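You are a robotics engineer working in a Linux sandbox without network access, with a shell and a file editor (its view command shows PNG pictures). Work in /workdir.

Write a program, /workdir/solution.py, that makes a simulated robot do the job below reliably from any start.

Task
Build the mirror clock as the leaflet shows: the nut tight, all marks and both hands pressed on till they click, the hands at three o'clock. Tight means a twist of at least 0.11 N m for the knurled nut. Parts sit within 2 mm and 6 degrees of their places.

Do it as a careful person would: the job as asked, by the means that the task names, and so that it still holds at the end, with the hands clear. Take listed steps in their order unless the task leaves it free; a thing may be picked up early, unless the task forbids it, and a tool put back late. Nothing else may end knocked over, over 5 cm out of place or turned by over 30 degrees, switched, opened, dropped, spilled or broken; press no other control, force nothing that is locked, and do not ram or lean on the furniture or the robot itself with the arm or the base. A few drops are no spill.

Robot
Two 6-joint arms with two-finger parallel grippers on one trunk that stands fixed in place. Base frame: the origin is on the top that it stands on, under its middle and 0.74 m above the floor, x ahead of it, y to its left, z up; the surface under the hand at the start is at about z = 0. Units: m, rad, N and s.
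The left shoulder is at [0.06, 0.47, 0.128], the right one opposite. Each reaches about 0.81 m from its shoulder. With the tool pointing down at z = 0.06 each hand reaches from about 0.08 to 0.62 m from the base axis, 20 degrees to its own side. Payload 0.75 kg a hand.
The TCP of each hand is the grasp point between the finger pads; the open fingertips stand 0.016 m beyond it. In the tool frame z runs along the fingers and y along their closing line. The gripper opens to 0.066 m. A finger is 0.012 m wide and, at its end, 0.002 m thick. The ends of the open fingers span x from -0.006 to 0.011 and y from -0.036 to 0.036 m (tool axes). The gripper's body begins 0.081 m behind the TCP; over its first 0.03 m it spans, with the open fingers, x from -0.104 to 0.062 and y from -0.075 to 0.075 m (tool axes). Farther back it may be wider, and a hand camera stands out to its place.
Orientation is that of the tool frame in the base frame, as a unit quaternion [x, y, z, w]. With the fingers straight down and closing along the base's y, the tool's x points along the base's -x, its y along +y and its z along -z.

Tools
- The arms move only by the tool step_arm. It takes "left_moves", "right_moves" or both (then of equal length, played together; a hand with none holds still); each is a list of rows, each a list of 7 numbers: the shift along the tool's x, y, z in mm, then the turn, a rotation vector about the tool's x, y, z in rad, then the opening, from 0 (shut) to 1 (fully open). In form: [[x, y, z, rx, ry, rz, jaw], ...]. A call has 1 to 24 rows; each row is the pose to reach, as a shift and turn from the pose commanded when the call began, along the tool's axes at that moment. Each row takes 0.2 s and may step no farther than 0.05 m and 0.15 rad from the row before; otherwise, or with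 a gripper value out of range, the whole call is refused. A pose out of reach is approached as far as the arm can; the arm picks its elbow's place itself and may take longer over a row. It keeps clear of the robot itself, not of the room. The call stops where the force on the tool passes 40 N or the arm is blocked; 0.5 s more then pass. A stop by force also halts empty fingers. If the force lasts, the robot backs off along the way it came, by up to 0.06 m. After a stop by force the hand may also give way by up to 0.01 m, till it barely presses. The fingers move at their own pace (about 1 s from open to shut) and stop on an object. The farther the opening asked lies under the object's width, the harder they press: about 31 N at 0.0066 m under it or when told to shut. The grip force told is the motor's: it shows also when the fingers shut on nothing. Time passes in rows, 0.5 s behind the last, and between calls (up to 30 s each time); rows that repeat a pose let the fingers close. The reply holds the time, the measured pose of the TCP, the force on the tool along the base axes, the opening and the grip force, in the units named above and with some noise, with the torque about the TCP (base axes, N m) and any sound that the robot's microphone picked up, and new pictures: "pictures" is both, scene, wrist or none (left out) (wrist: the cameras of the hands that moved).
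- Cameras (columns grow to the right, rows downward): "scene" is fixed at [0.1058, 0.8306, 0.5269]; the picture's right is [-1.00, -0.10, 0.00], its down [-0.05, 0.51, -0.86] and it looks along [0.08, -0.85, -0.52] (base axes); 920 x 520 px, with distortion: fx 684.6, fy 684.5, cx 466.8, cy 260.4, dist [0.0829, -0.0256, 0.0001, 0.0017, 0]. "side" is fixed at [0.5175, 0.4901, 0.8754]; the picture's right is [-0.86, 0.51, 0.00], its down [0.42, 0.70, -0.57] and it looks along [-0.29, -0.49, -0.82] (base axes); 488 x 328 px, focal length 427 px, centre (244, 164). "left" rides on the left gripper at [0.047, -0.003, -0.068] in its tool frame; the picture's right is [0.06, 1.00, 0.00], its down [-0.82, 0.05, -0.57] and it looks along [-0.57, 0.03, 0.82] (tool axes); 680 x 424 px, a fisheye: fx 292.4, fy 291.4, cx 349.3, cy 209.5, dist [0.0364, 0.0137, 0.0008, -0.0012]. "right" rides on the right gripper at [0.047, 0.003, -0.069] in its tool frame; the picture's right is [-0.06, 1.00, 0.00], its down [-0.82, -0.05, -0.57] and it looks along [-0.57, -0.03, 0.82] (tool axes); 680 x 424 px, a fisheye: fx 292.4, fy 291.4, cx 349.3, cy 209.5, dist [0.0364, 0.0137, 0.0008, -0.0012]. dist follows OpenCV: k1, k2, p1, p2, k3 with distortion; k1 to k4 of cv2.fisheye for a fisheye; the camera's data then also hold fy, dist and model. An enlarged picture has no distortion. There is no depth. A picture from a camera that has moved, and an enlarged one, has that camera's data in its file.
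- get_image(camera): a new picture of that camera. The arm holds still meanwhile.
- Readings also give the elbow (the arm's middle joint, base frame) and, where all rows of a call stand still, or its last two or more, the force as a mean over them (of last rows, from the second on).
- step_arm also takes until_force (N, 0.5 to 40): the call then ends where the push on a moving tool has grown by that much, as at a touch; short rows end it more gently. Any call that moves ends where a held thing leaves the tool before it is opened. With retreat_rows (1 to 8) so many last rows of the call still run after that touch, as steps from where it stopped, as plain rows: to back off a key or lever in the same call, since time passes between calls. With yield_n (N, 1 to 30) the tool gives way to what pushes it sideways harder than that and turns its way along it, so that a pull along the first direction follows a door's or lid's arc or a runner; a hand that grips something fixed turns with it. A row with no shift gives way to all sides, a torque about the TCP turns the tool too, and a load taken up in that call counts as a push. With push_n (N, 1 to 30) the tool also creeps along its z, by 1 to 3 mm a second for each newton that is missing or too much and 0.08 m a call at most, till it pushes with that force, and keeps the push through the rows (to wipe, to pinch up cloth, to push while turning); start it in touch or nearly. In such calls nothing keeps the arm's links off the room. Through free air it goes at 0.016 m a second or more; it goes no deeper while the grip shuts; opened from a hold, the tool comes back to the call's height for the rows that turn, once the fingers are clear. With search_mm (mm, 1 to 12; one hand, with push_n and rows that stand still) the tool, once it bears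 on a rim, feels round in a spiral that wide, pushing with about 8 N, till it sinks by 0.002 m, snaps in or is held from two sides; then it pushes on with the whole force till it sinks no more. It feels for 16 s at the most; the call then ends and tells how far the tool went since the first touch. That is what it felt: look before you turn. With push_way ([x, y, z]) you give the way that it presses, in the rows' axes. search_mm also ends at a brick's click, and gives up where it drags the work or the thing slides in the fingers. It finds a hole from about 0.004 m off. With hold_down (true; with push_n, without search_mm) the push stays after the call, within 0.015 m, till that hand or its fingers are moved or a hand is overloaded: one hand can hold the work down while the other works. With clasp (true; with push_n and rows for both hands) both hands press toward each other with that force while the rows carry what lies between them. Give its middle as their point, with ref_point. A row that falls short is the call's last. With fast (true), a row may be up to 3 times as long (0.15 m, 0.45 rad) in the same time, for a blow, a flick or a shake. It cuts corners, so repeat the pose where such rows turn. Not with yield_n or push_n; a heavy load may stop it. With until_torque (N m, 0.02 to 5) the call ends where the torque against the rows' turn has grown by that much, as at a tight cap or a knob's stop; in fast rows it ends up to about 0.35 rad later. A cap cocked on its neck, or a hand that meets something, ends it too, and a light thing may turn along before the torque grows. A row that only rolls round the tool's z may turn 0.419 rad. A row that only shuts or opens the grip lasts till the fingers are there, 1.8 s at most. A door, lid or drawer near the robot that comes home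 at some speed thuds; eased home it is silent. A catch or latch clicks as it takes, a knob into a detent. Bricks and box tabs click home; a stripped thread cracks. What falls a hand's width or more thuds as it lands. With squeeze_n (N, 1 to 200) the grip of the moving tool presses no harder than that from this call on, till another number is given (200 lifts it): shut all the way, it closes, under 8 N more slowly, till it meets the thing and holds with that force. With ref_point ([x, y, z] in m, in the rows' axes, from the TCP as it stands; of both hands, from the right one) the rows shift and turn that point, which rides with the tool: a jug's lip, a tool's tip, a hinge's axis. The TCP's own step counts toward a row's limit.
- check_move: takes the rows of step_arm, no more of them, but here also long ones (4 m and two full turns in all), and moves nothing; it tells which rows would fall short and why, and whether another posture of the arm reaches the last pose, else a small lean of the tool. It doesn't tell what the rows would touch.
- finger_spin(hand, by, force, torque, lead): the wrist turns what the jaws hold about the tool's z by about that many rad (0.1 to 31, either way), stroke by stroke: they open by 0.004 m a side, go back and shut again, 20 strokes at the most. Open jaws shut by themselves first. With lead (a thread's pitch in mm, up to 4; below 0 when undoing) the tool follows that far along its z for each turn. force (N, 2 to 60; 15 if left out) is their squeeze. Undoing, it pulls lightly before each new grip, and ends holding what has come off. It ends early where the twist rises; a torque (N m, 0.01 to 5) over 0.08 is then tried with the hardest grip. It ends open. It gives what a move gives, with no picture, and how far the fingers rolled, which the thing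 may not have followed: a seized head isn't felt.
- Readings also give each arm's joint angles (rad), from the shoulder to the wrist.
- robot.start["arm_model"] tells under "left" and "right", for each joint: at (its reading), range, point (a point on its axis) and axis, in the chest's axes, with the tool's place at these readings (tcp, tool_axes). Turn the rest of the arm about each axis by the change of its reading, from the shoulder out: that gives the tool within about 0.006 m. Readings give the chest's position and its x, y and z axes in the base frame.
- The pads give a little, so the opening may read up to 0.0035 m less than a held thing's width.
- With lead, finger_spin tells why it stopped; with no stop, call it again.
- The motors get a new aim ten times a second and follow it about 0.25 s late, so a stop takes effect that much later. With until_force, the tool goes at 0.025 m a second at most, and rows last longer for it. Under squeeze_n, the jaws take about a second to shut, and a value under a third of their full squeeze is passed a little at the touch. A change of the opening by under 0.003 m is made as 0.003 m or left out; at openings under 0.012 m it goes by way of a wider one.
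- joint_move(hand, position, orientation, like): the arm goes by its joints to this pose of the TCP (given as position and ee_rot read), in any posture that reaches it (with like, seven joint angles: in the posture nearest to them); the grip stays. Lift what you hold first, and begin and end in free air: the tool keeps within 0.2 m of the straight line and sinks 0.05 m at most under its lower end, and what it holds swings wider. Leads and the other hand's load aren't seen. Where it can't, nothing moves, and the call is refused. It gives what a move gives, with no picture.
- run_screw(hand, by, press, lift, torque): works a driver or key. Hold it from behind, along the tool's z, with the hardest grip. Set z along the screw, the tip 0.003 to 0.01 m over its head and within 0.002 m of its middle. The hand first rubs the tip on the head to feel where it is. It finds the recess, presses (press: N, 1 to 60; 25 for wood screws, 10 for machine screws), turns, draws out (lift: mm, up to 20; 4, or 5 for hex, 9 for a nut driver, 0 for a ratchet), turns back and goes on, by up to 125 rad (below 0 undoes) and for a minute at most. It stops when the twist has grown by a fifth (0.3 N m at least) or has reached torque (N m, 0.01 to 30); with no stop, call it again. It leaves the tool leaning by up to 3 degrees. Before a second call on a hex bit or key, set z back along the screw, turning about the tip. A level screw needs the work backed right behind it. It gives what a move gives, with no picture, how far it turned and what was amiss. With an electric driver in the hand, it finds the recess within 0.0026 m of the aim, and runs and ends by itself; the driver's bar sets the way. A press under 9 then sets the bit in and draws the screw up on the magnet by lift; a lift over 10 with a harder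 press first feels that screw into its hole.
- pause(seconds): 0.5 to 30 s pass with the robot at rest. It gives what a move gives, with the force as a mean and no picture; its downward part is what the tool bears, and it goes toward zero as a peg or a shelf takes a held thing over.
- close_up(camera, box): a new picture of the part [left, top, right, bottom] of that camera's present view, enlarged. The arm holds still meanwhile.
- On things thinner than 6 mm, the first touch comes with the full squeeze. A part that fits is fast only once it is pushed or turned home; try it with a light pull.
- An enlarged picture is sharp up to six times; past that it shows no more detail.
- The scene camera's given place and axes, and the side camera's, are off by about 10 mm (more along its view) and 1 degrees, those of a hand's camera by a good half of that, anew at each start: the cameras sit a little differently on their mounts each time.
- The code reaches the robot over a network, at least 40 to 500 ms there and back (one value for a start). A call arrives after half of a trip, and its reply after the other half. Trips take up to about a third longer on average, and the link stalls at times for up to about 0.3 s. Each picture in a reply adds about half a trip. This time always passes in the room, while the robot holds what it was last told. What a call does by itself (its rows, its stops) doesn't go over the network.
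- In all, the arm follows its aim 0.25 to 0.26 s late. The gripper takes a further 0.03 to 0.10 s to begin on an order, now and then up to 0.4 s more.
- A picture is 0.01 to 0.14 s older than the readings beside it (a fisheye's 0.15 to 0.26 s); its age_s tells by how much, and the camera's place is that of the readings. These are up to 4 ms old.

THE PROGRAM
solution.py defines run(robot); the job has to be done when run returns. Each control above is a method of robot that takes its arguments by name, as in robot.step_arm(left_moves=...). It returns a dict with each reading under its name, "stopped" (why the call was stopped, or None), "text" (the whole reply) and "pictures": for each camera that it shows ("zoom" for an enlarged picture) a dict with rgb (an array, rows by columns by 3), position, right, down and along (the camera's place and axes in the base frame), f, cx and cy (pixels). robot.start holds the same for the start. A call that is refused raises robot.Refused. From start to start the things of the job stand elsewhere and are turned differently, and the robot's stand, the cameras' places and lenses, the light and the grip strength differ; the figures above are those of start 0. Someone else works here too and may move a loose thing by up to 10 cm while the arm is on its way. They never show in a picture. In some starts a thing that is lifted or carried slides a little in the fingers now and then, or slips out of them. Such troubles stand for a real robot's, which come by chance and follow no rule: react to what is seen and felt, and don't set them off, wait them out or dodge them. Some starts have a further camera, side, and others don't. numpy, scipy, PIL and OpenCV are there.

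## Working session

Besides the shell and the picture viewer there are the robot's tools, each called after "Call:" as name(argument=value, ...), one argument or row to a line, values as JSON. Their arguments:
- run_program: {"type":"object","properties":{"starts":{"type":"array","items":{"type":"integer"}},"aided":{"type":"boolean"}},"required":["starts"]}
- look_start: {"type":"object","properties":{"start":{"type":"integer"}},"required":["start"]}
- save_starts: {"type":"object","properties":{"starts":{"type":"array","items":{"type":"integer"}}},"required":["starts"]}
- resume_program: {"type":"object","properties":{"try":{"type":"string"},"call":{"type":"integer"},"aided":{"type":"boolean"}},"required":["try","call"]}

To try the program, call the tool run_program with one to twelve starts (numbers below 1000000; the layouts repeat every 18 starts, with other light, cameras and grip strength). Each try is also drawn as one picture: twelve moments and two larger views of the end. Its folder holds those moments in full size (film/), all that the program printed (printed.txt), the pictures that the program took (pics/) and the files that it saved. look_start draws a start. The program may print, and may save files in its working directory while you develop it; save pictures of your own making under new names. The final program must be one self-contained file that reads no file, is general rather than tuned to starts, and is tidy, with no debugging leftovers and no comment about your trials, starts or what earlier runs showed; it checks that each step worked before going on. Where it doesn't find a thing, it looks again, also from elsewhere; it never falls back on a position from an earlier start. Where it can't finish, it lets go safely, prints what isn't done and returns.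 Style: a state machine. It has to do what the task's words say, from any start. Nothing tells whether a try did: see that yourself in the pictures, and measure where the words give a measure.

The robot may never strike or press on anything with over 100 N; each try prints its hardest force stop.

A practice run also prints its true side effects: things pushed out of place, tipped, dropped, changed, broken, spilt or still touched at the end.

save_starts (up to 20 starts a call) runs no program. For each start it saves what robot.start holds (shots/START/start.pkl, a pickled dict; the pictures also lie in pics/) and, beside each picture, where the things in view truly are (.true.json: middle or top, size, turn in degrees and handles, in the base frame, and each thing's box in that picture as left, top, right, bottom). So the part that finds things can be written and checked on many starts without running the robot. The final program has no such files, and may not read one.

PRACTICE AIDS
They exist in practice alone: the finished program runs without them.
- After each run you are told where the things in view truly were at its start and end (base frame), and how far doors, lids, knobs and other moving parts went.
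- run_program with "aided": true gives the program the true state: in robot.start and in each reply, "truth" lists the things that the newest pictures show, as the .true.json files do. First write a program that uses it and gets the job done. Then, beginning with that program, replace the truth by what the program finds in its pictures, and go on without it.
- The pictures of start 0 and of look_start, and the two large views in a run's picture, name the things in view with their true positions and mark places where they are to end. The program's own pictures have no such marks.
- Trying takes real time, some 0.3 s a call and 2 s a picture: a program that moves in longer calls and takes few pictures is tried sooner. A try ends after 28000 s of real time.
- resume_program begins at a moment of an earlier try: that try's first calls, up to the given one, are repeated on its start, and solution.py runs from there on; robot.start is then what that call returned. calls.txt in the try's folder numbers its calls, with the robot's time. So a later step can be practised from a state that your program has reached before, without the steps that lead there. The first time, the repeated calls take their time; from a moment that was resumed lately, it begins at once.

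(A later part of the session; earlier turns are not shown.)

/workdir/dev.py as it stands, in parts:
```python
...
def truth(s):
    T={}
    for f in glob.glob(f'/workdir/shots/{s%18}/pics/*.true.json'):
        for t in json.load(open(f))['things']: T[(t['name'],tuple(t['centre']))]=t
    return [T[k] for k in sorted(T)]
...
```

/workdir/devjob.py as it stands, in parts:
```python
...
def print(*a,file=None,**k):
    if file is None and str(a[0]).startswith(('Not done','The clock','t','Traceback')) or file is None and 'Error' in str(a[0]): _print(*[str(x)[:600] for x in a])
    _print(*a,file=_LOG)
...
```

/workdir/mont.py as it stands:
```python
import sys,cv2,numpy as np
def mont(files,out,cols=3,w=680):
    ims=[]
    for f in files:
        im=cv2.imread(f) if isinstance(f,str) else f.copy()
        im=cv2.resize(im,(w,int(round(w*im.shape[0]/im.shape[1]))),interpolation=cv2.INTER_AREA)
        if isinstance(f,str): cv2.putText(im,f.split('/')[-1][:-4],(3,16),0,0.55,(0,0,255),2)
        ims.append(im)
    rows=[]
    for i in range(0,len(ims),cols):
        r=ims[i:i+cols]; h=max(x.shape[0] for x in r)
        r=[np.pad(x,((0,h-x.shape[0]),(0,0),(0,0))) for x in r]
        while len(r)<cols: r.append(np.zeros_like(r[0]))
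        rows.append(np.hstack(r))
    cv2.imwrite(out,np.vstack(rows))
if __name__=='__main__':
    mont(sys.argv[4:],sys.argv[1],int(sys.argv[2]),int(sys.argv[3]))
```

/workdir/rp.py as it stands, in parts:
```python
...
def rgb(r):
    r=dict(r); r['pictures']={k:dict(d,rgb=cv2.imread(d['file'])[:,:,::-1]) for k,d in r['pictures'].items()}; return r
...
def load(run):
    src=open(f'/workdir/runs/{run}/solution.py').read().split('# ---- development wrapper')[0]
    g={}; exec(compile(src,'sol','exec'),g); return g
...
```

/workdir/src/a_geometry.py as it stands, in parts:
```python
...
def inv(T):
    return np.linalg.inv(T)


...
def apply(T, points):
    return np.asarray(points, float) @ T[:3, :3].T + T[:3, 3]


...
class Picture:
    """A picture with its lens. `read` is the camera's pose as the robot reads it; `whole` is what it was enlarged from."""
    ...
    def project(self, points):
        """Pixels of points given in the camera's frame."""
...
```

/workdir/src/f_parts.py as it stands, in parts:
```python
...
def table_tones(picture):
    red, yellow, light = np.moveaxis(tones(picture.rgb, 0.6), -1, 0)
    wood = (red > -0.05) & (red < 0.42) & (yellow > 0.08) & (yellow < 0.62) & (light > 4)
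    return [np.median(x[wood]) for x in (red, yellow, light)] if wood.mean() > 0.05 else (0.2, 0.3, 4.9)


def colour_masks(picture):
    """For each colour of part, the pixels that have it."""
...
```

```bash
cd /workdir; for s in 34 26; do echo "--- $s"; grep -v '^  \[' runs/018_start$s/log.txt | grep -v 'settled\|bear' | sed -n '/== survey/,$p' | cut -c1-210 | head -90; done
```

```text
--- 34
== survey l  t48 call32 w138
glance r1[128,-223] r1[285,-186] r1[44,125] o1[404,211] g1[160,-172] g1[59,231] g1[224,220] y2[260,-262] y2[219,-213] y2[226,161] y2[165,223] things 11
glance r1[45,125] r1[192,348] o1[396,199] g1[225,217] g1[60,231] y2[225,157] y2[165,221] things 12
glance r1[192,350] r1[47,127] o1[404,211] g1[61,234] y2[166,219] things 12
glance r1[191,350] o1[404,211] g1[225,216] g1[61,234] things 12
glance r1[47,120] r1[287,-183] r1[129,-220] g1[61,224] g1[227,221] g1[162,-169] y2[169,225] y2[229,163] y2[219,-210] things 12
glance r1[53,123] r1[287,-181] r1[127,-218] g1[161,-166] g1[188,-312] y2[227,164] y2[342,-214] y2[218,-208] y2[261,-263] y2[140,-296] things 15
glance r1[287,-180] r1[128,-215] g1[161,-164] g1[188,-310] y1[345,-241] y2[261,-262] y2[140,-294] things 16
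glance r1[287,-177] g1[187,-308] y1[343,-242] y2[218,-204] y2[261,-261] y2[141,-292] things 16
== choose r  t84 call57 w243
== survey r  t84 call57 w243
glance r1[48,120] r1[287,-181] r1[128,-218] g1[161,-165] g1[188,-312] y2[218,-207] y1[344,-252] y2[261,-263] y2[140,-295] things 9
glance r1[287,-180] r1[130,-216] g1[162,-164] g1[189,-311] y2[220,-206] y2[262,-262] y2[141,-294] things 9
glance r1[287,-180] r1[130,-216] g1[189,-311] y1[342,-242] y2[261,-263] y2[220,-207] y2[141,-294] things 9
glance r1[285,-179] r1[127,-215] g1[160,-165] g1[186,-310] y1[342,-242] y2[217,-206] y2[264,-262] y2[139,-294] things 9
glance r1[192,349] o1[407,225] g1[225,218] g1[60,233] y2[226,158] y2[164,221] things 15
glance r1[191,349] g1[225,215] y2[227,157] y2[165,219] things 15
glance r1[192,350] r1[45,126] o1[404,212] g1[225,216] g1[60,232] y2[227,157] y2[166,219] things 15
glance r1[46,127] r1[191,350] o1[404,212] g1[223,217] g1[61,233] y2[164,220] things 15
== choose l  t116 call82 w335
== survey l  t116 call82 w335
glance r1[43,125] r1[191,349] o1[404,210] g1[58,231] g1[221,218] y2[224,156] y2[167,219] things 7
glance r1[191,350] o1[404,211] g1[225,216] g1[59,233] y2[226,157] y2[166,219] things 7
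glance r1[192,350] o1[404,211] g1[224,217] y2[225,157] y2[164,220] things 7
glance r1[47,126] r1[191,350] o1[404,211] g1[223,217] g1[61,234] y2[224,158] y2[163,220] things 7
glance r1[131,-216] g1[164,-165] g1[190,-311] y2[262,-262] y1[343,-242] y2[143,-295] things 13
glance r1[288,-180] r1[130,-216] g1[162,-165] g1[190,-311] y1[341,-234] y2[220,-206] y2[262,-263] y2[141,-295] things 15
glance r1[285,-179] r1[127,-216] g1[159,-165] g1[186,-311] y1[345,-241] y2[264,-263] y2[217,-206] things 15
glance r1[285,-179] r1[127,-216] g1[187,-310] y2[217,-206] y1[342,-242] y2[265,-262] y2[139,-294] things 15
== choose r  t157 call108 w442
== survey r  t157 call108 w442
glance r1[47,119] r1[287,-184] r1[129,-220] g1[62,226] g1[226,222] g1[162,-169] y2[169,225] y2[227,163] y2[219,-210] things 9
glance r1[53,121] r1[287,-181] r1[128,-218] g1[161,-166] g1[188,-312] y2[227,165] y2[340,-216] y2[219,-207] y2[261,-262] y2[140,-296] things 13
glance r1[287,-180] r1[128,-215] g1[161,-164] g1[188,-310] y1[344,-241] y2[261,-262] y2[140,-293] things 14
glance r1[286,-177] g1[187,-308] y1[343,-242] y2[219,-204] y2[261,-261] y2[140,-292] things 14
glance r1[128,-223] r1[284,-185] r1[43,126] o1[403,212] g1[161,-171] g1[59,231] g1[224,220] y2[259,-261] y2[218,-213] y2[226,160] y2[166,223] things 15
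glance r1[45,125] r1[191,349] o1[395,198] g1[225,218] g1[60,232] y2[225,158] y2[164,221] things 16
glance r1[192,350] r1[46,127] o1[404,211] g1[61,233] y2[165,219] things 16
glance r1[42,134] r1[191,350] o1[403,211] g1[226,216] g1[62,235] things 16
== choose l  t192 call133 w535
== survey l  t192 call133 w535
glance r1[191,349] o1[406,225] g1[225,217] g1[60,232] y2[225,158] y2[164,221] things 6
glance r1[191,350] g1[226,216] y2[226,157] y2[166,219] things 6
glance r1[192,349] r1[45,126] o1[405,211] g1[226,216] g1[60,232] y2[227,156] y2[166,218] things 7
glance r1[46,126] r1[192,349] o1[404,212] g1[224,217] g1[62,233] y2[164,220] things 7
glance r1[48,119] r1[287,-181] r1[127,-217] g1[161,-166] g1[188,-311] y2[218,-208] y1[345,-252] y2[261,-263] y2[140,-295] things 15
glance r1[287,-179] r1[130,-216] g1[162,-165] g1[190,-310] y2[220,-206] y2[262,-262] y2[141,-294] things 15
glance r1[287,-180] r1[130,-216] g1[190,-311] y1[341,-242] y2[261,-263] y2[220,-206] y2[141,-294] things 15
glance r1[285,-180] r1[126,-216] g1[159,-165] g1[187,-310] y1[342,-242] y2[216,-207] y2[264,-262] y2[138,-294] things 15
== choose r  t224 call158 w626
== give_up r  t224 call158 w626
== finish r  t226 call159 w629
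Not done: hour hand, minute hand
t229 calls 160 pics 50
--- 26
== survey l  t50 call32 w136
glance r1[157,-153] r1[64,153] g1[187,-112] y2[270,-203] y2[382,-133] y2[273,186] w1[334,222] things 7
glance r1[340,-131] r1[66,155] r1[279,359] o1[429,307] g1[269,290] y2[273,184] y2[201,293] things 12
glance r1[279,359] r1[66,155] o1[434,291] g1[270,289] g1[157,375] y2[201,292] things 13
glance r1[184,213] r1[279,357] o1[434,290] g1[269,287] g1[157,374] y2[272,180] y2[202,290] things 14
glance r1[66,150] r1[342,-126] r1[158,-153] g1[187,-108] y2[273,190] y1[380,-147] y2[269,-196] things 14
glance r1[343,-124] r1[166,-155] g1[186,-106] g1[226,-286] y1[386,-147] y2[270,-195] y2[309,-260] y2[160,-305] things 17
glance r1[160,-152] g1[183,-105] g1[227,-283] y1[383,-149] y2[309,-260] y2[273,-198] y2[160,-305] things 17
glance r1[342,-121] g1[226,-282] y1[385,-149] y2[268,-192] y2[309,-259] y2[155,-308] things 17
== choose r  t88 call57 w252
  grasp l c5.2 [309.6, 222.3, 13.8] t0.0 y-90.0 head-0.79 w0.0165 held [0.0, 0.0, -4.8] t0.0 y90.0
  no grasp
== look l hour hand t93 call58 w260 at [333.6, 222.3, 14.0]
glance o1[429,299] y2[434,297] y2[270,182] w1[334,221] things 18
recognise hour hand s0.92 [310.9, 223.1, 9.1] t0.2 y-1.3
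== pick l hour hand t96 call62 w276
  grasp l c5.2 [311.0, 223.1, 13.9] t0.2 y-91.3 head-0.82 w0.0165 held [-0.0, 0.0, -4.8] t0.0 y90.0
measure hour hand s0.90 [311.3, 222.7, 9.4] t1.1 y-1.6 guess-off [0.4, -0.4, 0.3, 12.9, 9.5, -5.5]
  grasp l c5.3 [311.4, 222.6, 14.2] t0.7 y-91.6 head-0.82 w0.0165 held [-0.1, 0.0, -4.8] t0.8 y90.0
== carry l hour hand t108 call71 w307
seating [304.5, 36.7, 62.0] t0.8 y179.4
dial [305.4, 36.9, 36.1] t0.1 y-0.6
measure hour hand s0.83 [306.3, 37.0, 87.8] t0.6 y-90.3 guess-off [-0.1, 0.6, 0.5, -4.6, 9.3, -1.3]
held [-2.0, -0.1, -4.5] t0.7 y89.9
seating [303.5, 36.9, 61.6] t0.8 y179.5
== insert l hour hand t113 call75 w338
dial [305.2, 36.5, 36.2] t0.2 y-0.6
measure hour hand s0.81 [305.9, 36.7, 59.6] t1.5 y-91.0 guess-off [-0.2, 0.3, 0.5, 7.4, 15.1, -5.5]
held [-2.3, -0.3, -4.0] t1.7 y89.6
== check l hour hand t128 call88 w398
dial [305.5, 37.5, 36.1] t0.1 y-0.6
measure hour hand s0.82 [305.5, 38.0, 58.1] t0.7 y-90.1 guess-off [-0.5, 0.0, 1.0, -10.7, 8.4, 8.1]
seated [-0.5, 0.0, 1.0] t0.8 y0.5
== choose l hour hand t132 call92 w416
  grasp l c86.8 [350.3, -148.6, 12.8] t34.4 y-90.0 head-0.44 w0.0165 held [-4.4, 0.0, -3.4] t34.4 y90.0
  grasp r c57.2 [350.3, -146.6, 12.3] t5.7 y90.0 head0.73 w0.0165 held [-0.8, 0.0, -4.8] t5.7 y-90.0
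== look r minute hand t139 call93 w426 at [386.2, -146.9, 14.0]
glance r1[339,-124] y1[386,-147] things 17
recognise minute hand s0.92 [383.3, -181.6, 8.5] t0.1 y88.3
== pick r minute hand t143 call97 w443
  grasp r c3.9 [382.8, -181.6, 13.4] t11.5 y178.4 head2.38 w0.0165 held [-1.5, 0.0, -4.6] t11.4 y-90.0
measure minute hand s0.93 [384.0, -182.5, 8.4] t0.7 y88.6 guess-off [-0.8, -0.6, -0.2, -3.4, 13.3, 4.9]
  grasp r c3.9 [383.3, -182.4, 13.2] t11.5 y178.6 head2.39 w0.0165 held [-1.6, -0.0, -4.6] t11.6 y-90.0
== carry r minute hand t157 call106 w479
seating [305.5, 39.5, 70.7] t11.6 y89.4
dial [305.1, 35.7, 36.5] t0.1 y-0.5
measure minute hand s0.75 [305.6, 39.7, 85.3] t3.9 y-1.8 guess-off [0.7, 2.2, -4.1, -38.8, -51.6, -28.7]
held [-1.2, -0.7, -7.1] t14.2 y-91.3
seating [304.8, 35.1, 75.2] t14.3 y90.8
== insert r minute hand t161 call110 w504
dial [305.4, 36.1, 36.3] t0.1 y-0.5
measure minute hand s0.76 [305.2, 33.6, 72.6] t1.8 y1.1 guess-off [-0.1, -1.0, 1.6, 21.8, 26.0, 16.9]
held [-1.8, -0.6, -5.4] t12.7 y-90.5
== check r minute hand t191 call132 w630
dial [305.2, 36.2, 36.6] t0.2 y-0.5
measure minute hand s0.25 [305.0, 36.2, 66.1] t0.6 y7.9 guess-off [-0.2, 0.1, -2.0, 1.4, 7.9, 146.5]
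seated None
dial [305.3, 35.8, 35.9] t0.2 y-0.5
measure minute hand s0.27 [305.1, 35.7, 56.6] t0.5 y-12.1 guess-off [-0.2, -0.1, -10.9, -4.0, 5.1, -202.7]
seated None
dial [305.2, 36.5, 36.7] t0.4 y-0.5
measure minute hand s0.32 [305.1, 36.6, 66.2] t0.7 y-2.6 guess-off [-0.0, 0.2, -2.0, 4.7, -0.3, -37.1]
seated None
dial [305.6, 35.9, 36.2] t0.5 y-0.6
measure minute hand s0.47 [305.8, 35.8, 58.3] t0.6 y-19.1 guess-off [0.3, -0.0, -9.4, 3.0, -1.8, -321.2]
seated None
!! check Trouble('the part is not seen on its seat')
minute hand, check: the part is not seen on its seat
== recover r minute hand t214 call148 w707
glance r1[340,-129] o1[448,283] y2[270,190] y2[197,300] y1[342,30] things 18
glance o1[418,295] g1[265,294] y2[196,297] y2[268,194] y1[336,27] things 18
== choose r minute hand t228 call156 w741
  grasp l c95.7 [299.8, 27.5, 40.5] t5.7 y-90.0 head-0.50 w0.0165 held [0.8, 0.0, -4.8] t5.7 y90.0
  grasp r c97.1 [299.8, 27.5, 40.5] t5.7 y90.0 head0.45 w0.0165 held [-0.8, 0.0, -4.8] t5.7 y-90.0
== look l minute hand t235 call157 w751 at [335.8, 27.2, 42.2]
glance r1[338,-130] r1[157,-153] g1[182,-112] y1[336,23] things 18
recognise minute hand s0.61 [305.4, 16.4, 44.8] t42.1 y8.0
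glance r1[157,-154] r1[71,154] g1[180,-112] y1[326,14] y2[269,188] things 18
recognise minute hand s0.54 [302.5, 15.1, 40.7] t44.2 y9.6
recognise minute hand s0.56 [302.6, 15.5, 41.7] t43.8 y9.0
glance y2[270,195] y1[336,35] things 18
recognise minute hand s0.41 [308.2, 37.3, 37.6] t0.0 y-5.0
recognise minute hand s0.42 [308.4, 37.0, 37.3] t0.0 y-4.5
glance y2[306,-259] y1[267,-208] things 18
== pick l minute hand t260 call174 w827
  grasp l c21.1 [306.9, 11.5, 47.6] t9.3 y-78.4 head-0.29 w0.0165 held [-5.1, 0.0, -2.9] t41.3 y90.0
measure minute hand s0.61 [304.2, 18.0, 45.4] t45.3 y6.5 guess-off [-1.0, 1.7, -0.8, 58.5, -6.5, -17.9]
  grasp l c21.8 [305.6, 12.7, 48.0] t9.7 y-79.5 head-0.31 w0.0165 held [-5.5, -0.0, -2.6] t44.4 y90.0
!! pick Trouble('the fingers did not close on the part')
minute hand, pick: the fingers did not close on the part
```

```bash
cd /workdir; diff runs/017_start34/solution.py runs/018_start34/solution.py | cut -c1-180; grep -v '^  \[' runs/017_start34/log.txt | grep -v 'settled\|bear' | sed -n '/== survey/,$p' | cut -c1-210 | head -24; ls runs/018_start34/pics | head -30; ls shots/16
```

```text
855c855
<         self.width = 0.001 * width  # between the fingers, which close along its y
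---
>         self.width = 0.001 * width  # between the fingers
867c867
<                 2 * np.pi, None, 16.5, 3.5)
---
>                 2 * np.pi, None, 16.5, 4.8)
1258,1259c1258,1259
<     if kind.is_hand:
<         ways.append((-ways[0][0], *ways[0][1:]))
---
>     if kind.is_hand:  # best along the blade, so that one fingertip can bear on its root
>         ways = [(sense * axis, *ways[0][1:3], cost) for sense in (-1, 1) for axis, cost in zip(np.eye(3), (0, 20))]
1370a1371
> FORCES = (4, 9, 14, 18, 22, 25, 28)  # N, the steps in which a part is pressed home
1372c1373,1376
< ASKEW = np.radians(4)  # likewise, under the 6 degrees allowed
---
> ASKEW, ALLOWED = np.radians([2.5, 6])  # how far off a part may point before it is pressed home, and after
> SURVEYS = (((-1.3, 0.38, -0.5), (-1.0, 0.3, 0), (-0.75, 0.22, 0.5), (-0.5, 0.22, -0.5)),  # bearing, span, heading of the left hand
>            ((-1.0, 0.3, -0.5), (-1.0, 0.22, -0.5), (-1.0, 0.22, 0.5), (-0.75, 0.3, 0)),
>            ((-1.3, 0.22, -0.5), (-1.0, 0.22, 0), (-0.75, 0.3, 0.5), (-0.75, 0.3, -0.5)))
1422c1426
<         self.todo, self.done, self.things = leaflet(), [], []
---
>         self.todo, self.done, self.things, self.faults = leaflet(), [], [], []
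1439c1443,1444
<         print('Not done: ' + ', '.join(seat.name for seat in self.todo) if self.todo else 'The clock is built.')
---
>         left = [seat.name for seat in self.todo] + self.faults
>         print('Not done: ' + ', '.join(left) if left else 'The clock is built.')
1565,1566c1570
<         middle, half = (kind.middle + [0.012, 0, 0], 0.032) if kind.is_hand else (kind.middle, kind.radius + 0.011)
<         picture = arm.zoom(apply(guesses[0], middle), half)
---
>         picture = arm.zoom(apply(guesses[0], kind.centre), kind.radius + 0.011)
1651d1654
<         turn = (0, 0.3, -0.3)[(self.tries['survey'] - 1) % 3]
1655,1656c1658,1659
<             for bearing, span, lean in ((-0.85, 0.40, 0.3), (-1.25, 0.25, 0.45), (-0.3, 0.23, 0.45)):
<                 self.travel(self.post((bearing + turn) * arm.sign, span, 0.2, 2 * turn, lean), 0.004)
---
>             for bearing, span, heading in SURVEYS[(self.tries['survey'] - 1) % len(SURVEYS)]:
>                 self.travel(self.post(bearing * arm.sign, span, 0.2, heading * arm.sign, 0.4), FULL_OPENING)
1665c1668,1669
<         things = [thing for thing in self.things if kind in thing.kinds]
---
>         things = ([thing for thing in self.things if kind in thing.kinds]
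>                   or [thing for thing in self.things if thing.colour == kind.colour and thing.pose is None and not thing.doubts])
1724c1728
<                 self.travel(plan_view(self.arm, self.relief(), point + 0.06 * UP, lambda rays: 40 * (1 - rays @ wish)), 0.004)
---
>                 self.travel(plan_view(self.arm, self.relief(), point + 0.06 * UP, lambda rays: 40 * (1 - rays @ wish)), FULL_OPENING)
1828c1832
<                     arm.wiggle(0.0006 + 0.0003 * catches)
---
>                     arm.wiggle(0.0009 * catches ** 0.75)
1860c1864,1865
<         self.push((6, 9, 12) if seat.clicks else (3,))
---
>         on_blade = seat.kind.is_hand and abs(self.held[1, 0]) > 0.7
>         self.push(FORCES if on_blade else (6, 9, 12) if seat.clicks else (3,))
1877c1882
<         self.push((4, 9, 14, 18, 22, 25, 28))
---
>         self.push(FORCES)
1882,1888d1886
<     def adjust(self):
<         """Sets a hand that has clicked home askew."""
<         if self.take():
<             self.true_up()
<             self.leave()
<         return self.check
< 
1943,1944d1940
<         self.thing.know(kind, self.dial @ seat.place @ part)
<         self.thing.shunned = []
1946,1947c1942,1945
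<             return self.adjust if skew > ASKEW else self.tick_off
<         if part[2, 3] < seat.engaged + 0.001 and (skew < ASKEW or kind.is_mark):
---
>             if skew > ALLOWED:
>                 self.faults.append(f'the {kind.name} is locked {np.degrees(skew):.0f} degrees off')
>             return self.tick_off
>         if part[2, 3] < seat.engaged + 0.001 and (skew < ASKEW or not kind.is_hand and skew < 0.7 * ALLOWED or kind.is_mark):
1951a1950,1951
>         self.thing.know(kind, self.dial @ seat.place @ part)
>         self.thing.shunned = []
2067c2067
< _STATES='calibrate survey choose look pick carry set_down insert press adjust screw check recover find_dial give_up finish'.split()
---
> _STATES='calibrate survey choose look pick carry set_down insert press screw check recover find_dial give_up finish'.split()
2094,2111d2093
< _push=Job.push
< def _push2(s,forces): _push(s,(3,) if len(forces)==3 else forces)
< Job.push=_push2
< _tick=Job.tick_off
< _step=[0]
< def tick_off(s):
<     if s.seat.kind is MINUTE_HAND:
<         _step[0]+=1; s.tries.clear(); say('XX step',_step[0])
<         if _step[0] in (1,2):
<             s.seat.place=s.seat.place@pose(rot_z(0.17 if _step[0]==1 else -0.17))
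<             s.tries['adjust']=9
<             return s.adjust
<         if _step[0] in (3,4):
<             s.take(); s.lift_clear(); say('XX pulled',s.holding())
<             s.delivered=False
<             return s.carry
<     return _tick(s)
< Job.tick_off=tick_off
== survey l  t48 call32 w131
glance o1[404,212] g1[158,-169] g1[222,219] y2[223,160] w1[331,193] things 5
glance r1[41,129] r1[192,348] g1[59,231] y2[161,217] things 9
glance r1[192,350] r1[48,130] g1[224,217] g1[64,236] y2[226,157] y2[165,220] things 9
glance r1[284,-182] g1[158,-167] y1[342,-241] y2[216,-209] y2[260,-263] things 13
glance g1[163,-165] g1[191,-312] y1[345,-248] y2[262,-262] y2[143,-295] things 15
glance r1[287,-177] r1[127,-213] g1[160,-162] g1[187,-307] y2[261,-261] y2[218,-204] y2[140,-291] things 16
== choose r  t74 call51 w206
  grasp l c3.5 [307.4, 193.2, 12.5] t0.0 y0.0 head0.84 w0.0165 held [0.0, 0.0, -3.5] t0.0 y0.0
  no grasp
== look l hour hand t77 call52 w211 at [331.4, 193.2, 14.0]
glance r1[283,-119] o1[400,202] y2[224,158] w1[331,203] things 17
recognise hour hand s0.89 [335.6, 170.3, 8.4] t0.1 y97.6
== pick l hour hand t81 call56 w227
  grasp l c6.0 [335.6, 170.3, 11.9] t0.0 y97.6 head2.53 w0.0165 held [-0.0, 0.0, -3.5] t0.1 y0.0
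measure hour hand s0.92 [336.4, 168.2, 9.6] t0.8 y97.6 guess-off [-2.1, -0.5, 1.2, -7.5, 9.8, -0.1]
  grasp l c6.0 [336.4, 168.3, 13.1] t0.4 y97.6 head2.53 w0.0165 held [-0.1, -0.0, -3.5] t0.7 y0.0
== carry l hour hand t94 call65 w264
seating [259.0, -13.2, 59.8] t0.7 y-91.0
dial [258.7, -12.7, 35.9] t0.0 y-1.0
measure hour hand s0.80 [263.0, -13.4, 86.6] t1.0 y-89.3 guess-off [1.1, 0.4, -0.9, 12.7, -5.4, 24.1]
held [2.1, 0.4, -3.7] t0.8 y1.4
seating [258.5, -10.5, 60.5] t0.8 y-92.3
== insert l hour hand t106 call71 w312
000_left.json
000_left.png
000_right.json
000_right.png
000_scene.json
000_scene.png
000_side.json
000_side.png
003_left.json
003_left.png
006_right.json
006_right.png
011_right.json
011_right.png
015_right.json
015_right.png
019_right.json
019_right.png
022_right.json
022_right.png
028_left.json
028_left.png
031_left.json
031_left.png
035_left.json
035_left.png
039_left.json
039_left.png
042_left.json
042_left.png
pics
start.pkl
```

```bash
cd /workdir; cat capsurv.py rp.py dev.py; cat runs/018_start34/printed.txt | head -40; ls runs/018_start34
```

```text
"""captures all glance pictures of runs with the state: my/glances_RUN.pkl"""
import rp,sys,pickle,time,numpy as np
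for run in sys.argv[1:]:
    out=[]; st={'s':None}
    def hook(g,job):
        if run.startswith('017'): job.todo=[s for s in job.todo if s.kind.is_hand]
        for nm in('survey','look','recover'):
            def mk(f,nm):
                def w(s):
                    st['s']=nm
                    return f(s)
                w.__name__=nm; return w
            setattr(g['Job'],nm,mk(getattr(g['Job'],nm),nm))
        gl=g['Job'].glance
        def gl2(s):
            b=gl(s); r=s.robot; k=r.n
            while r.C[k][0]!='get_image': k-=1
            out.append(dict(n=r.n,state=st['s'],side=s.arm.side,whole=list(r.C[k][2]['pictures'].values())[0],cam=s.arm.camera(s.arm.picture),dial=s.dial,done=[x.name for x in s.done],tries=s.tries['survey']))
            return b
        g['Job'].glance=gl2
    try: rp.replay(run,hook=hook)
    except AssertionError as e: print('diverged',e)
    pickle.dump(out,open(f'my/glances_{run}.pkl','wb')); print(run,len(out),flush=True)
"""replays a run with its own solution.py and dumps camera poses per picture: my/views_RUN.pkl"""
import sys,pickle,os,glob,time,cv2,numpy as np
def calls(run):
    out=[]; f=open(f'/workdir/runs/{run}/calls.pkl','rb')
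    pics=sorted((x for x in glob.glob(f'/workdir/runs/{run}/pics/*.png') if not os.path.basename(x).startswith('000_')),key=lambda x:int(os.path.basename(x).split('_')[0]))
    k=0
    while True:
        try: c=pickle.load(f)
        except EOFError: break
        for n in c[2]['pictures']:
            if c[0]=='start': c[2]['pictures'][n]['file']=f'/workdir/runs/{run}/pics/000_{n}.png'
            else:
                if k<len(pics): c[2]['pictures'][n]['file']=pics[k]
                k+=1
        out.append(c)
    return out
def rgb(r):
    r=dict(r); r['pictures']={k:dict(d,rgb=cv2.imread(d['file'])[:,:,::-1]) for k,d in r['pictures'].items()}; return r
class Done(BaseException): pass
class Robot:
    class Refused(Exception): pass
    def __init__(s,run,upto=10**9): s.C=calls(run); s.start=rgb(s.C[0][2]); s.n=0; s.upto=upto; s.t=0
    def __getattr__(s,name):
        def call(**kw):
            s.n+=1
            if s.n>=len(s.C) or s.n>s.upto: raise Done()
            assert s.C[s.n][0]==name,(s.n,name,s.C[s.n][0])
            s.last=s.C[s.n][2]
            return rgb(s.last)
        return call
def load(run):
    src=open(f'/workdir/runs/{run}/solution.py').read().split('# ---- development wrapper')[0]
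    g={}; exec(compile(src,'sol','exec'),g); return g
def replay(run,upto=10**9,hook=None):
    g=load(run); r=Robot(run,upto); job=g['Job'](r); views=[]
    for name in('photo','zoom'):
        def mk(f,name):
            def w(a,*x):
                p=f(a,*x); d=list(r.last['pictures'].values())[0]
                views.append(dict(n=r.n,side=a.side,file=d['file'],cam=a.camera(p),hand=a.hand,width=a.width,dial=job.dial,zoom=name=='zoom',mount=a.mount,held=job.held,seat=job.seat.name if job.seat else None,done=[s.name for s in job.done],q={b.side:b.q for b in job.arms},hands={b.side:b.hand for b in job.arms}))
                return p
            return w
        setattr(g['Arm'],name,mk(getattr(g['Arm'],name),name))
    if hook: hook(g,job)
    try: job.run()
    except Done: pass
    return g,job,views
if __name__=='__main__':
    for run in sys.argv[1:]:
        t=time.time(); g,job,v=replay(run); pickle.dump(v,open(f'/workdir/my/views_{run}.pkl','wb')); print(run,len(v),time.time()-t)
import sys,glob,json,pickle,os
import numpy as np, cv2
from scipy.optimize import least_squares
from scipy.spatial import cKDTree
np.set_printoptions(precision=4,suppress=True,linewidth=170)
for _f in sorted(glob.glob('/workdir/src/[a-y]_*.py')): exec(compile(open(_f).read(),_f,'exec'))
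from mont import mont
def loadpic(f):
    f=f[:-4] if f.endswith('.png') else f
    d=json.load(open(f+'.json')); d['rgb']=cv2.imread(f+'.png')[:,:,::-1]
    return Picture(d)
def rectify(pic,cam,z,cx,cy,half=0.125,res=0.00025):
    n=int(2*half/res); g=(np.arange(n)-(n-1)/2)*res
    P=np.stack(np.broadcast_arrays(cx-g[:,None],cy-g[None,:],z),-1)
    uv=pic.project(apply(inv(cam),P)).astype(np.float32)
    return cv2.remap(pic.rgb,uv[...,0],uv[...,1],cv2.INTER_CUBIC)
def truth(s):
    T={}
    for f in glob.glob(f'/workdir/shots/{s%18}/pics/*.true.json'):
        for t in json.load(open(f))['things']: T[(t['name'],tuple(t['centre']))]=t
    return [T[k] for k in sorted(T)]
def calls(run):
    out=[]; f=open(f'/workdir/runs/{run}/calls.pkl','rb')
    pics=sorted(x for x in glob.glob(f'/workdir/runs/{run}/pics/*.png') if not os.path.basename(x).startswith('000_'))
    pics.sort(key=lambda x:int(os.path.basename(x).split('_')[0]))
    k=0
    while True:
        try: c=pickle.load(f)
        except EOFError: break
        if c[0]!='start':
            for n in c[2]['pictures']:
                if k<len(pics): c[2]['pictures'][n]['file']=pics[k]
                k+=1
        out.append(c)
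    return out
def picof(r):
    d=dict(list(r['pictures'].values())[0]); d['rgb']=cv2.imread(d['file'])[:,:,::-1]; return Picture(d)
def readpose(r,side): return pose(Rotation.from_quat(r[side+'_ee_rot']).as_matrix(),r[side+'_position'])
class Stub: pass
def withrgb(r):
    for d in r['pictures'].values():
        if 'file' in d and 'rgb' not in d: d['rgb']=cv2.imread(d['file'])[:,:,::-1]
    return r
def replay(run,ncal=14):
    """list of (index, arm side, picture file, camera pose, hand pose, width, dial)"""
    cache=f'/workdir/my/replay_{run}.pkl'
    if os.path.exists(cache): return pickle.load(open(cache,'rb'))
    C=calls(run); r=Stub(); r.start=C[0][2]
    for s in('left','right'): r.start['pictures'][s]['file']=f'/workdir/runs/{run}/pics/000_{s}.png'
    withrgb(r.start); arms={s:Arm(r,s) for s in('left','right')}; cal=Calibration(list(arms.values()))
    def see(a):
        p=a.picture; cam=a.camera(p); f=fit_dial(p,inv(cam)@cal.dial) if cal.views[a] else None
        if f is None:
            D=spot_dial(p,cam)
            if D is None: return
            if cal.dial is None: cal.begin(pose(rot_z(yaw_of(D)),[*D[:2,3],DIAL_Z]))
            f=fit_dial(p,inv(cam)@D)
        if f is not None: cal.add(a,p,f[0],f[1])
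    for a in arms.values(): a.seen_mount,a.mount_spread=fit_mount(a.picture,a.nominal_mount(),a.width); a.mount=a.seen_mount
    for a in arms.values(): see(a)
    out=[]
    for i,(n,kw,rep) in enumerate(C[1:],1):
        if 'left_position' in rep:
            if rep['pictures']: withrgb(rep)
            for a in arms.values():
                a.take(rep)
                if a.picture is not None and i<ncal: see(a)
        for k,d in rep['pictures'].items():
            side=kw.get('camera',k)
            if side in arms:
                a=arms[side]; p=Picture(dict(d,rgb=np.zeros((2,2,3),np.uint8))); d.pop('rgb',None)
                out.append(dict(i=i,side=side,file=d['file'],cam=a.camera(p),hand=a.hand,width=a.width,dial=cal.dial,zoom=k=='zoom',mount=a.mount))
    pickle.dump(out,open(cache,'wb')); return out
def grid(im,half,res,step=0.005):
    im=im.copy(); n=im.shape[0]
    for k in range(-int(half/step),int(half/step)+1):
        u=int(round((n-1)/2+k*step/res)); c=(255,0,255) if k==0 else (0,255,255)
        for v in range(0,n,6): im[v,min(u,n-1)]=c; im[min(u,n-1),v]=c
    return im
def drawfit(F,kind,T,label='',size=420):
    im=np.ascontiguousarray(F.picture.rgb[:,:,::-1]); P,N,c=F.outline(kind,T)
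    for u in F.pixels(T,P): cv2.circle(im,tuple(np.round(u*8).astype(int)),12,(255,0,255),-1,cv2.LINE_AA,3)
    cv2.putText(im,label,(5,30),0,0.9,(0,0,0),5); cv2.putText(im,label,(5,30),0,0.9,(255,255,255),2)
    return im
def locate(F,cam,kinds,place,n=4):
    best=None
    for b in sorted(find_blobs(F.picture,cam,place[2]),key=lambda b:norm(b.place-place)):
        ks=[k for k in b.kinds() if k in kinds]
        for k in ks:
            for T in guess_poses(k,b,F.picture,cam,n):
                T,s=F.refine(k,T,lambda T:np.zeros(0))
                if best is None or s>best[2]: best=(k,T,s)
        if ks: break
    return best
BYNAME={'centre rosette':ROSETTE,'hour hand':HOUR_HAND,'minute hand':MINUTE_HAND,'knurled nut':NUT,'red diamond mark':RED,'yellow round mark':YELLOW,'green round mark':GREEN}
def joints(run):
    """per step_arm call and side: (i, side, t, commanded q rows, measured q, force, kw)"""
    C=calls(run); r=Stub(); r.start=C[0][2]; ch={s:Chain(r.start,s) for s in('left','right')}
    cmd={s:readpose(r.start,s) for s in ch}; qc={s:np.array(r.start[s+'_joint angles'])[JOINTS] for s in ch}; out=[]
    for i,(n,kw,rep) in enumerate(C[1:],1):
        if 'left_position' not in rep: continue
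        for s in ch:
            q=np.array(rep[s+'_joint angles'])[JOINTS]; rows=[]
            if n=='step_arm' and s+'_moves' in kw:
                base=cmd[s]
                for row in kw[s+'_moves']:
                    cmd[s]=base@twist(np.array(row[:6])*[.001,.001,.001,1,1,1]); x=ch[s].solve(cmd[s]@HAND,qc[s])
                    if x is not None: qc[s]=x
                    rows.append(qc[s])
                if rep['stopped']: cmd[s]=readpose(rep,s); qc[s]=q
            elif n=='joint_move' and kw['hand']==s:
                cmd[s]=pose(Rotation.from_quat(kw['orientation']).as_matrix(),kw['position']); qc[s]=ch[s].solve(cmd[s]@HAND,q); rows=[qc[s]]
            elif kw.get('hand')==s: cmd[s]=readpose(rep,s); qc[s]=q; continue
            else: continue
            out.append(dict(i=i,side=s,t=rep['time_s'],rows=np.array(rows),qc=qc[s],q=q,qf=ch[s].solve(readpose(rep,s)@HAND,q),F=np.array(rep[s+'_ft_force']),M=np.array(rep[s+'_torque']),stopped=rep['stopped'],p=np.array(rep[s+'_position']),w=rep[s+'_width'],chain=ch[s]))
    return out
Not done: hour hand, minute hand
t229 calls 160 pics 50
calls.pkl
calls.txt
film
film.png
log.txt
pics
printed.txt
solution.py
```

```bash
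cd /workdir; sed -i "s/if run.startswith('017')/if run[:3] in ('017','018')/" capsurv.py; python3 capsurv.py 018_start34; cat > t39.py <<'E'
from dev import *
G=pickle.load(open('my/glances_018_start34.pkl','rb'))
ims=[]
for g in G[:4]+G[12:14]:
    d=dict(g['whole']); d['rgb']=cv2.imread(d['file'])[:,:,::-1]; p=Picture(d)
    u=p.project(apply(inv(g['cam']),np.array([.333,.193,.01])))
    im=np.ascontiguousarray(p.rgb[:,:,::-1]); m=colour_masks(p)['white']
    print(u,table_tones(p))
    im2=im.copy(); im2[m]=(255,0,255); cv2.circle(im,tuple(int(x) for x in u),40,(0,0,255),1)
    ims.append(np.hstack([im,im2]))
cv2.imwrite('my/a.png',np.vstack(ims[:4]))
E
python3 t39.py
```

```text
Not done: hour hand, minute hand
018_start34 40
[493.6935  52.6539] [np.float32(0.15405416), np.float32(0.23350668), np.float32(5.0205965)]
[419.4942 238.01  ] [np.float32(0.15920377), np.float32(0.2500317), np.float32(5.08783)]
[253.5512 281.1005] [np.float32(0.15597916), np.float32(0.24383736), np.float32(5.0923347)]
[311.4932 320.6423] [np.float32(0.1554389), np.float32(0.24255943), np.float32(5.0779634)]
[450.2813 197.8151] [np.float32(0.1608808), np.float32(0.25169754), np.float32(4.9509306)]
[471.4117 259.8575] [np.float32(0.1567359), np.float32(0.24372816), np.float32(5.0530596)]
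```

View /workdir/my/a.png

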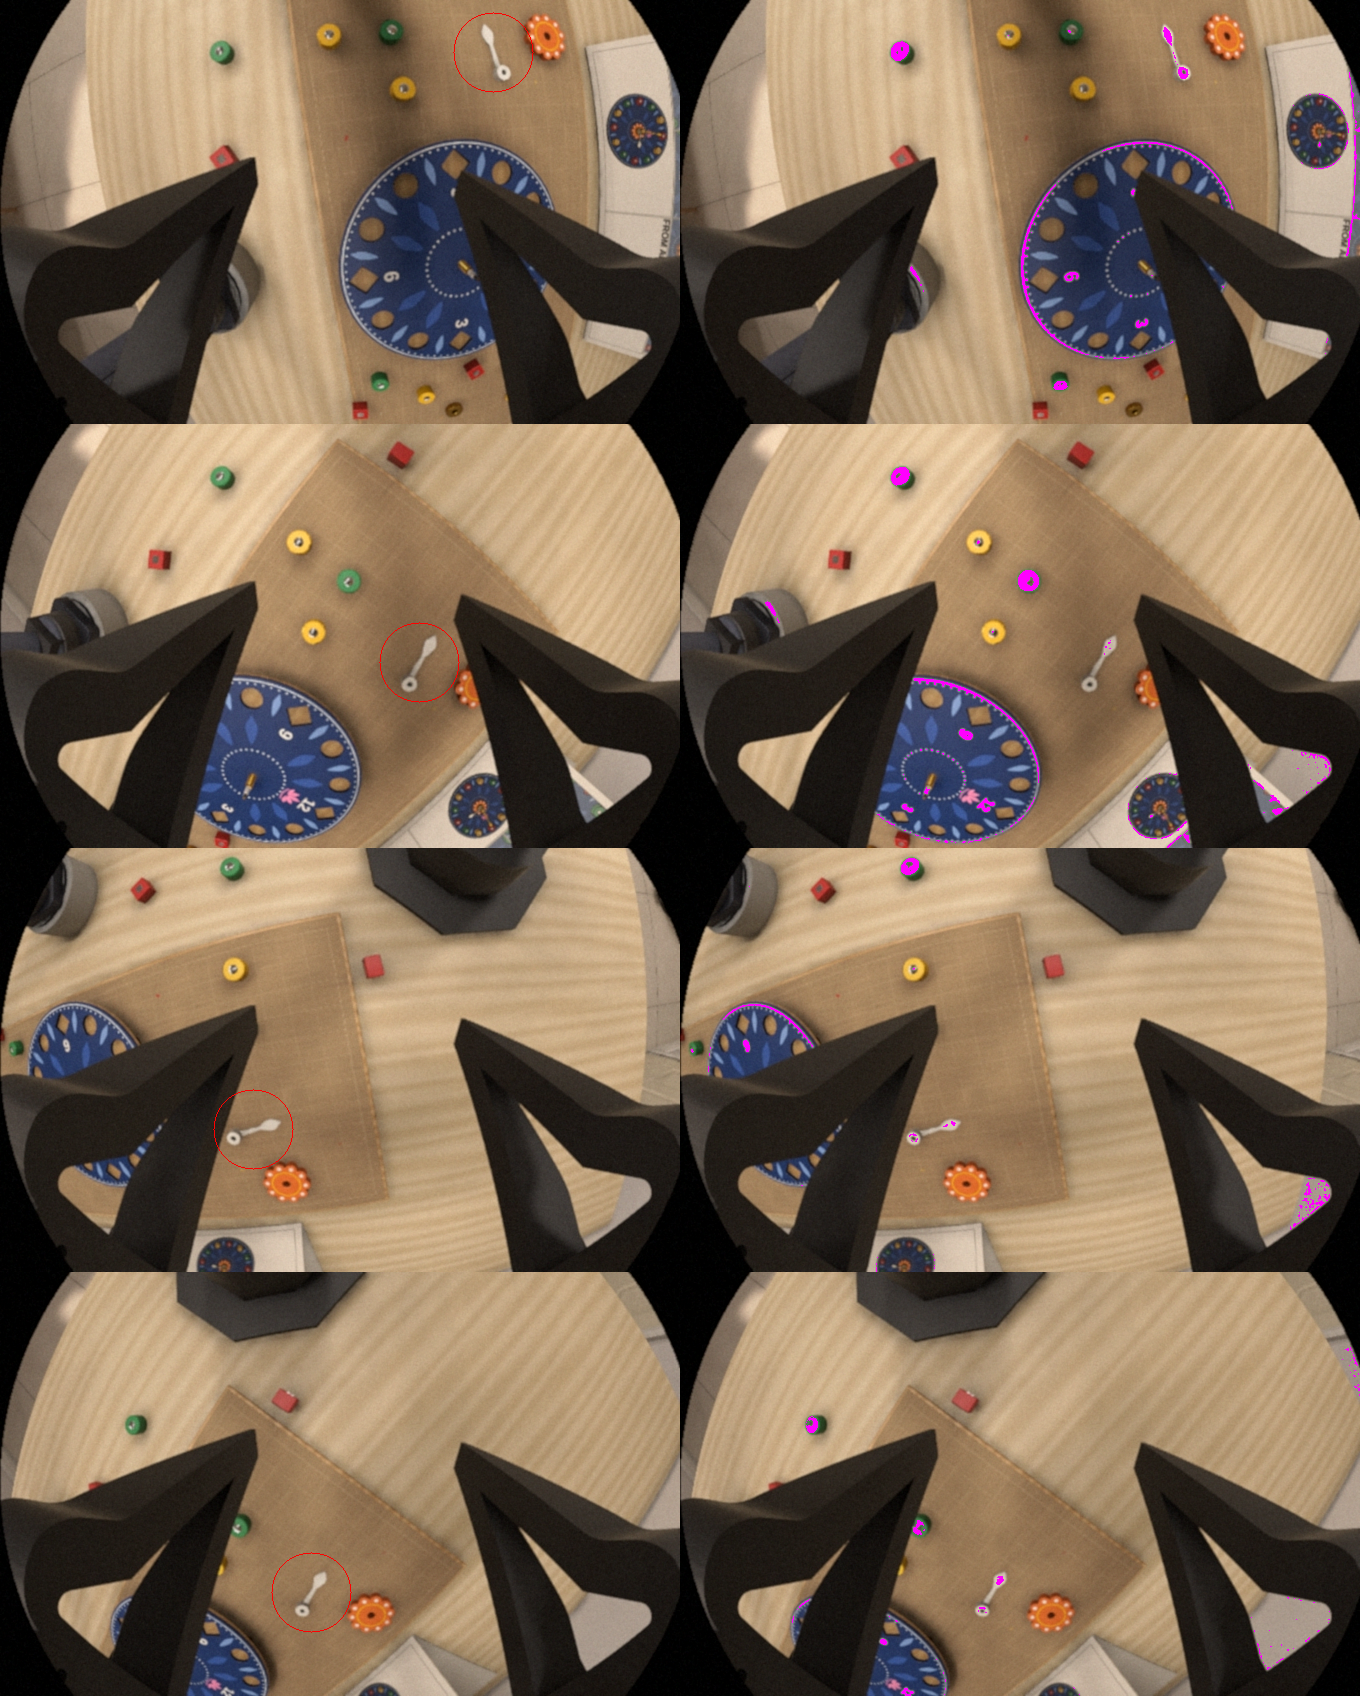

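```bash
cd /workdir; ls my/glances_*; (for s in 22 23 24 25 26 27; do python3 capsurv.py 018_start$s; done > my/o1.txt 2>&1 &  for s in 28 29 30 31 32; do python3 capsurv.py 018_start$s; done > my/o2.txt 2>&1; wait); grep -h '^018' my/o1.txt my/o2.txt; cat cover2.py | head -40; python3 -c "
from dev import *
for t in truth(16): print(t['name'],t['centre'],t.get('turn'), list(t.keys()))"
```

```text
my/glances_016_start18.pkl
my/glances_016_start19.pkl
my/glances_016_start20.pkl
my/glances_016_start25.pkl
my/glances_016_start27.pkl
my/glances_016_start34.pkl
my/glances_017_start19.pkl
my/glances_017_start23.pkl
my/glances_017_start24.pkl
my/glances_017_start26.pkl
my/glances_017_start29.pkl
my/glances_017_start31.pkl
my/glances_017_start32.pkl
my/glances_017_start34.pkl
my/glances_018_start34.pkl
018_start22 10
018_start23 29
018_start24 10
018_start25 10
018_start27 10
018_start28 10
018_start29 45
018_start31 40
018_start32 12
from dev import *
import rp,itertools
masks,d=pickle.load(open('my/masks.pkl','rb'))
C=rp.calls('016_start18'); 
class R: start=rp.rgb(C[0][2])
arms=[Arm(R,s) for s in('left','right')]
pic=Picture(R.start['pictures']['left'])
P=np.array([t['centre'] for s in range(18) for t in truth(s) if 'mark' in t['name'] or t['name'] in('hour hand','minute hand','knurled nut','centre rosette')])
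xs,ys=np.arange(-0.08,0.56,0.01),np.arange(-0.6,0.6,0.01)
Gd=np.stack(np.broadcast_arrays(xs[:,None],ys[None,:],0.014),-1)
dist=cKDTree(P[:,:2]).query(Gd[...,:2])[0]
W=np.where(dist<0.03,1,np.where(dist<0.1,0.3,0))
span=np.minimum(*[np.linalg.norm(Gd[...,:2]-a.chain.shoulder[:2],axis=-1) for a in arms]); W=W*(span>0.1)*(np.linalg.norm(Gd[...,:2],axis=-1)>0.06)
def vis(arm,view,tag):
    b,s,z,h,l=view
    T=pose(rot_z(b*arm.sign),arm.chain.shoulder*[1,1,0])@pose(rot_z(h*arm.sign)@rot_y(l),[s,0,z])
    w=apply(T,WRIST)-arm.chain.shoulder
    if norm(w)>0.585 or arm.posture(T) is None: return None
    pts=apply(T,hand_points(0.066))
    if np.linalg.norm(pts[:,:2],axis=1).min()<0.09 or pts[:,0].max()>0.46 or (np.abs(pts[:,1]+0.0)<0.06)[pts[:,0]<0.06].any(): return None
    cam=T@arm.mount; x=apply(inv(cam),Gd); u=pic.project(x)
    ok=pic.inside(u,4)&(x[...,2]>0)&(sample(masks[arm.side,tag],u)<0.15)
    ok=cv2.erode(np.uint8(ok),np.ones((5,5),np.uint8))>0
    r=np.linalg.norm(x,axis=-1)
    return ok*np.clip((0.46-r)/0.1,0,1)
def both(view,tag):
    v=[vis(a,view,tag) for a in arms]
    return None if v[0] is None or v[1] is None else v
def show(cov): 
    return np.uint8(np.dstack([np.clip(cov/2,0,1)*255,np.clip(cov,0,1)*255,W*255]))[::-1,::-1]
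old=[(-0.85,0.40,0.2,0,0.3),(-1.25,0.25,0.2,0,0.45),(-0.3,0.23,0.2,0,0.45)]
cov=sum(sum(both(v,'shut')) for v in old); ims=[show(cov)]; print('old',(W*(cov>=1)).sum()/W.sum())
cands=[]
for view in itertools.product((-1.6,-1.3,-1.0,-0.75,-0.5,-0.25,0.0),(0.22,0.3,0.38,0.44),(0.2,),(-1.0,-0.5,0,0.5,1.0),(-0.3,0,0.2,0.4)):
    v=both(view,'open')
    if v: cands.append((view,v[0]+v[1]))
print(len(cands))
def score(c,pw): return (W*(1-pw**c)).sum()/W.sum()
base=0*W; allv=[]
for rnd in range(3):
centre rosette [0.399, 0.217, 0.013] None ['name', 'centre', 'size', 'yaw', 'tilt', 'foot_top_z', 'box']
green round mark [0.054, 0.232, 0.008] None ['name', 'centre', 'size', 'yaw', 'tilt', 'foot_top_z']
green round mark [0.163, -0.164, 0.016] None ['name', 'centre', 'size', 'yaw', 'tilt', 'foot_top_z', 'box']
green round mark [0.192, -0.306, 0.016] None ['name', 'centre', 'size', 'yaw', 'tilt', 'foot_top_z']
green round mark [0.22, 0.22, 0.016] None ['name', 'centre', 'size', 'yaw', 'tilt', 'foot_top_z', 'box']
hour hand [0.328, 0.198, 0.013] None ['name', 'centre', 'size', 'yaw', 'tilt', 'foot_top_z', 'box']
knurled nut [0.263, -0.257, 0.013] None ['name', 'centre', 'size', 'yaw', 'tilt', 'foot_top_z', 'box']
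minute hand [0.346, -0.235, 0.015] None ['name', 'centre', 'size', 'yaw', 'tilt', 'foot_top_z', 'box']
red diamond mark [0.041, 0.124, 0.008] None ['name', 'centre', 'size', 'yaw', 'tilt', 'foot_top_z']
red diamond mark [0.132, -0.215, 0.016] None ['name', 'centre', 'size', 'yaw', 'tilt', 'foot_top_z']
red diamond mark [0.185, 0.351, 0.01] None ['name', 'centre', 'size', 'yaw', 'tilt', 'foot_top_z', 'box']
red diamond mark [0.286, -0.177, 0.016] None ['name', 'centre', 'size', 'yaw', 'tilt', 'foot_top_z', 'box']
yellow round mark [0.145, -0.291, 0.016] None ['name', 'centre', 'size', 'yaw', 'tilt', 'foot_top_z']
yellow round mark [0.162, 0.222, 0.016] None ['name', 'centre', 'size', 'yaw', 'tilt', 'foot_top_z', 'box']
yellow round mark [0.22, -0.204, 0.016] None ['name', 'centre', 'size', 'yaw', 'tilt', 'foot_top_z', 'box']
yellow round mark [0.222, 0.162, 0.016] None ['name', 'centre', 'size', 'yaw', 'tilt', 'foot_top_z', 'box']
```

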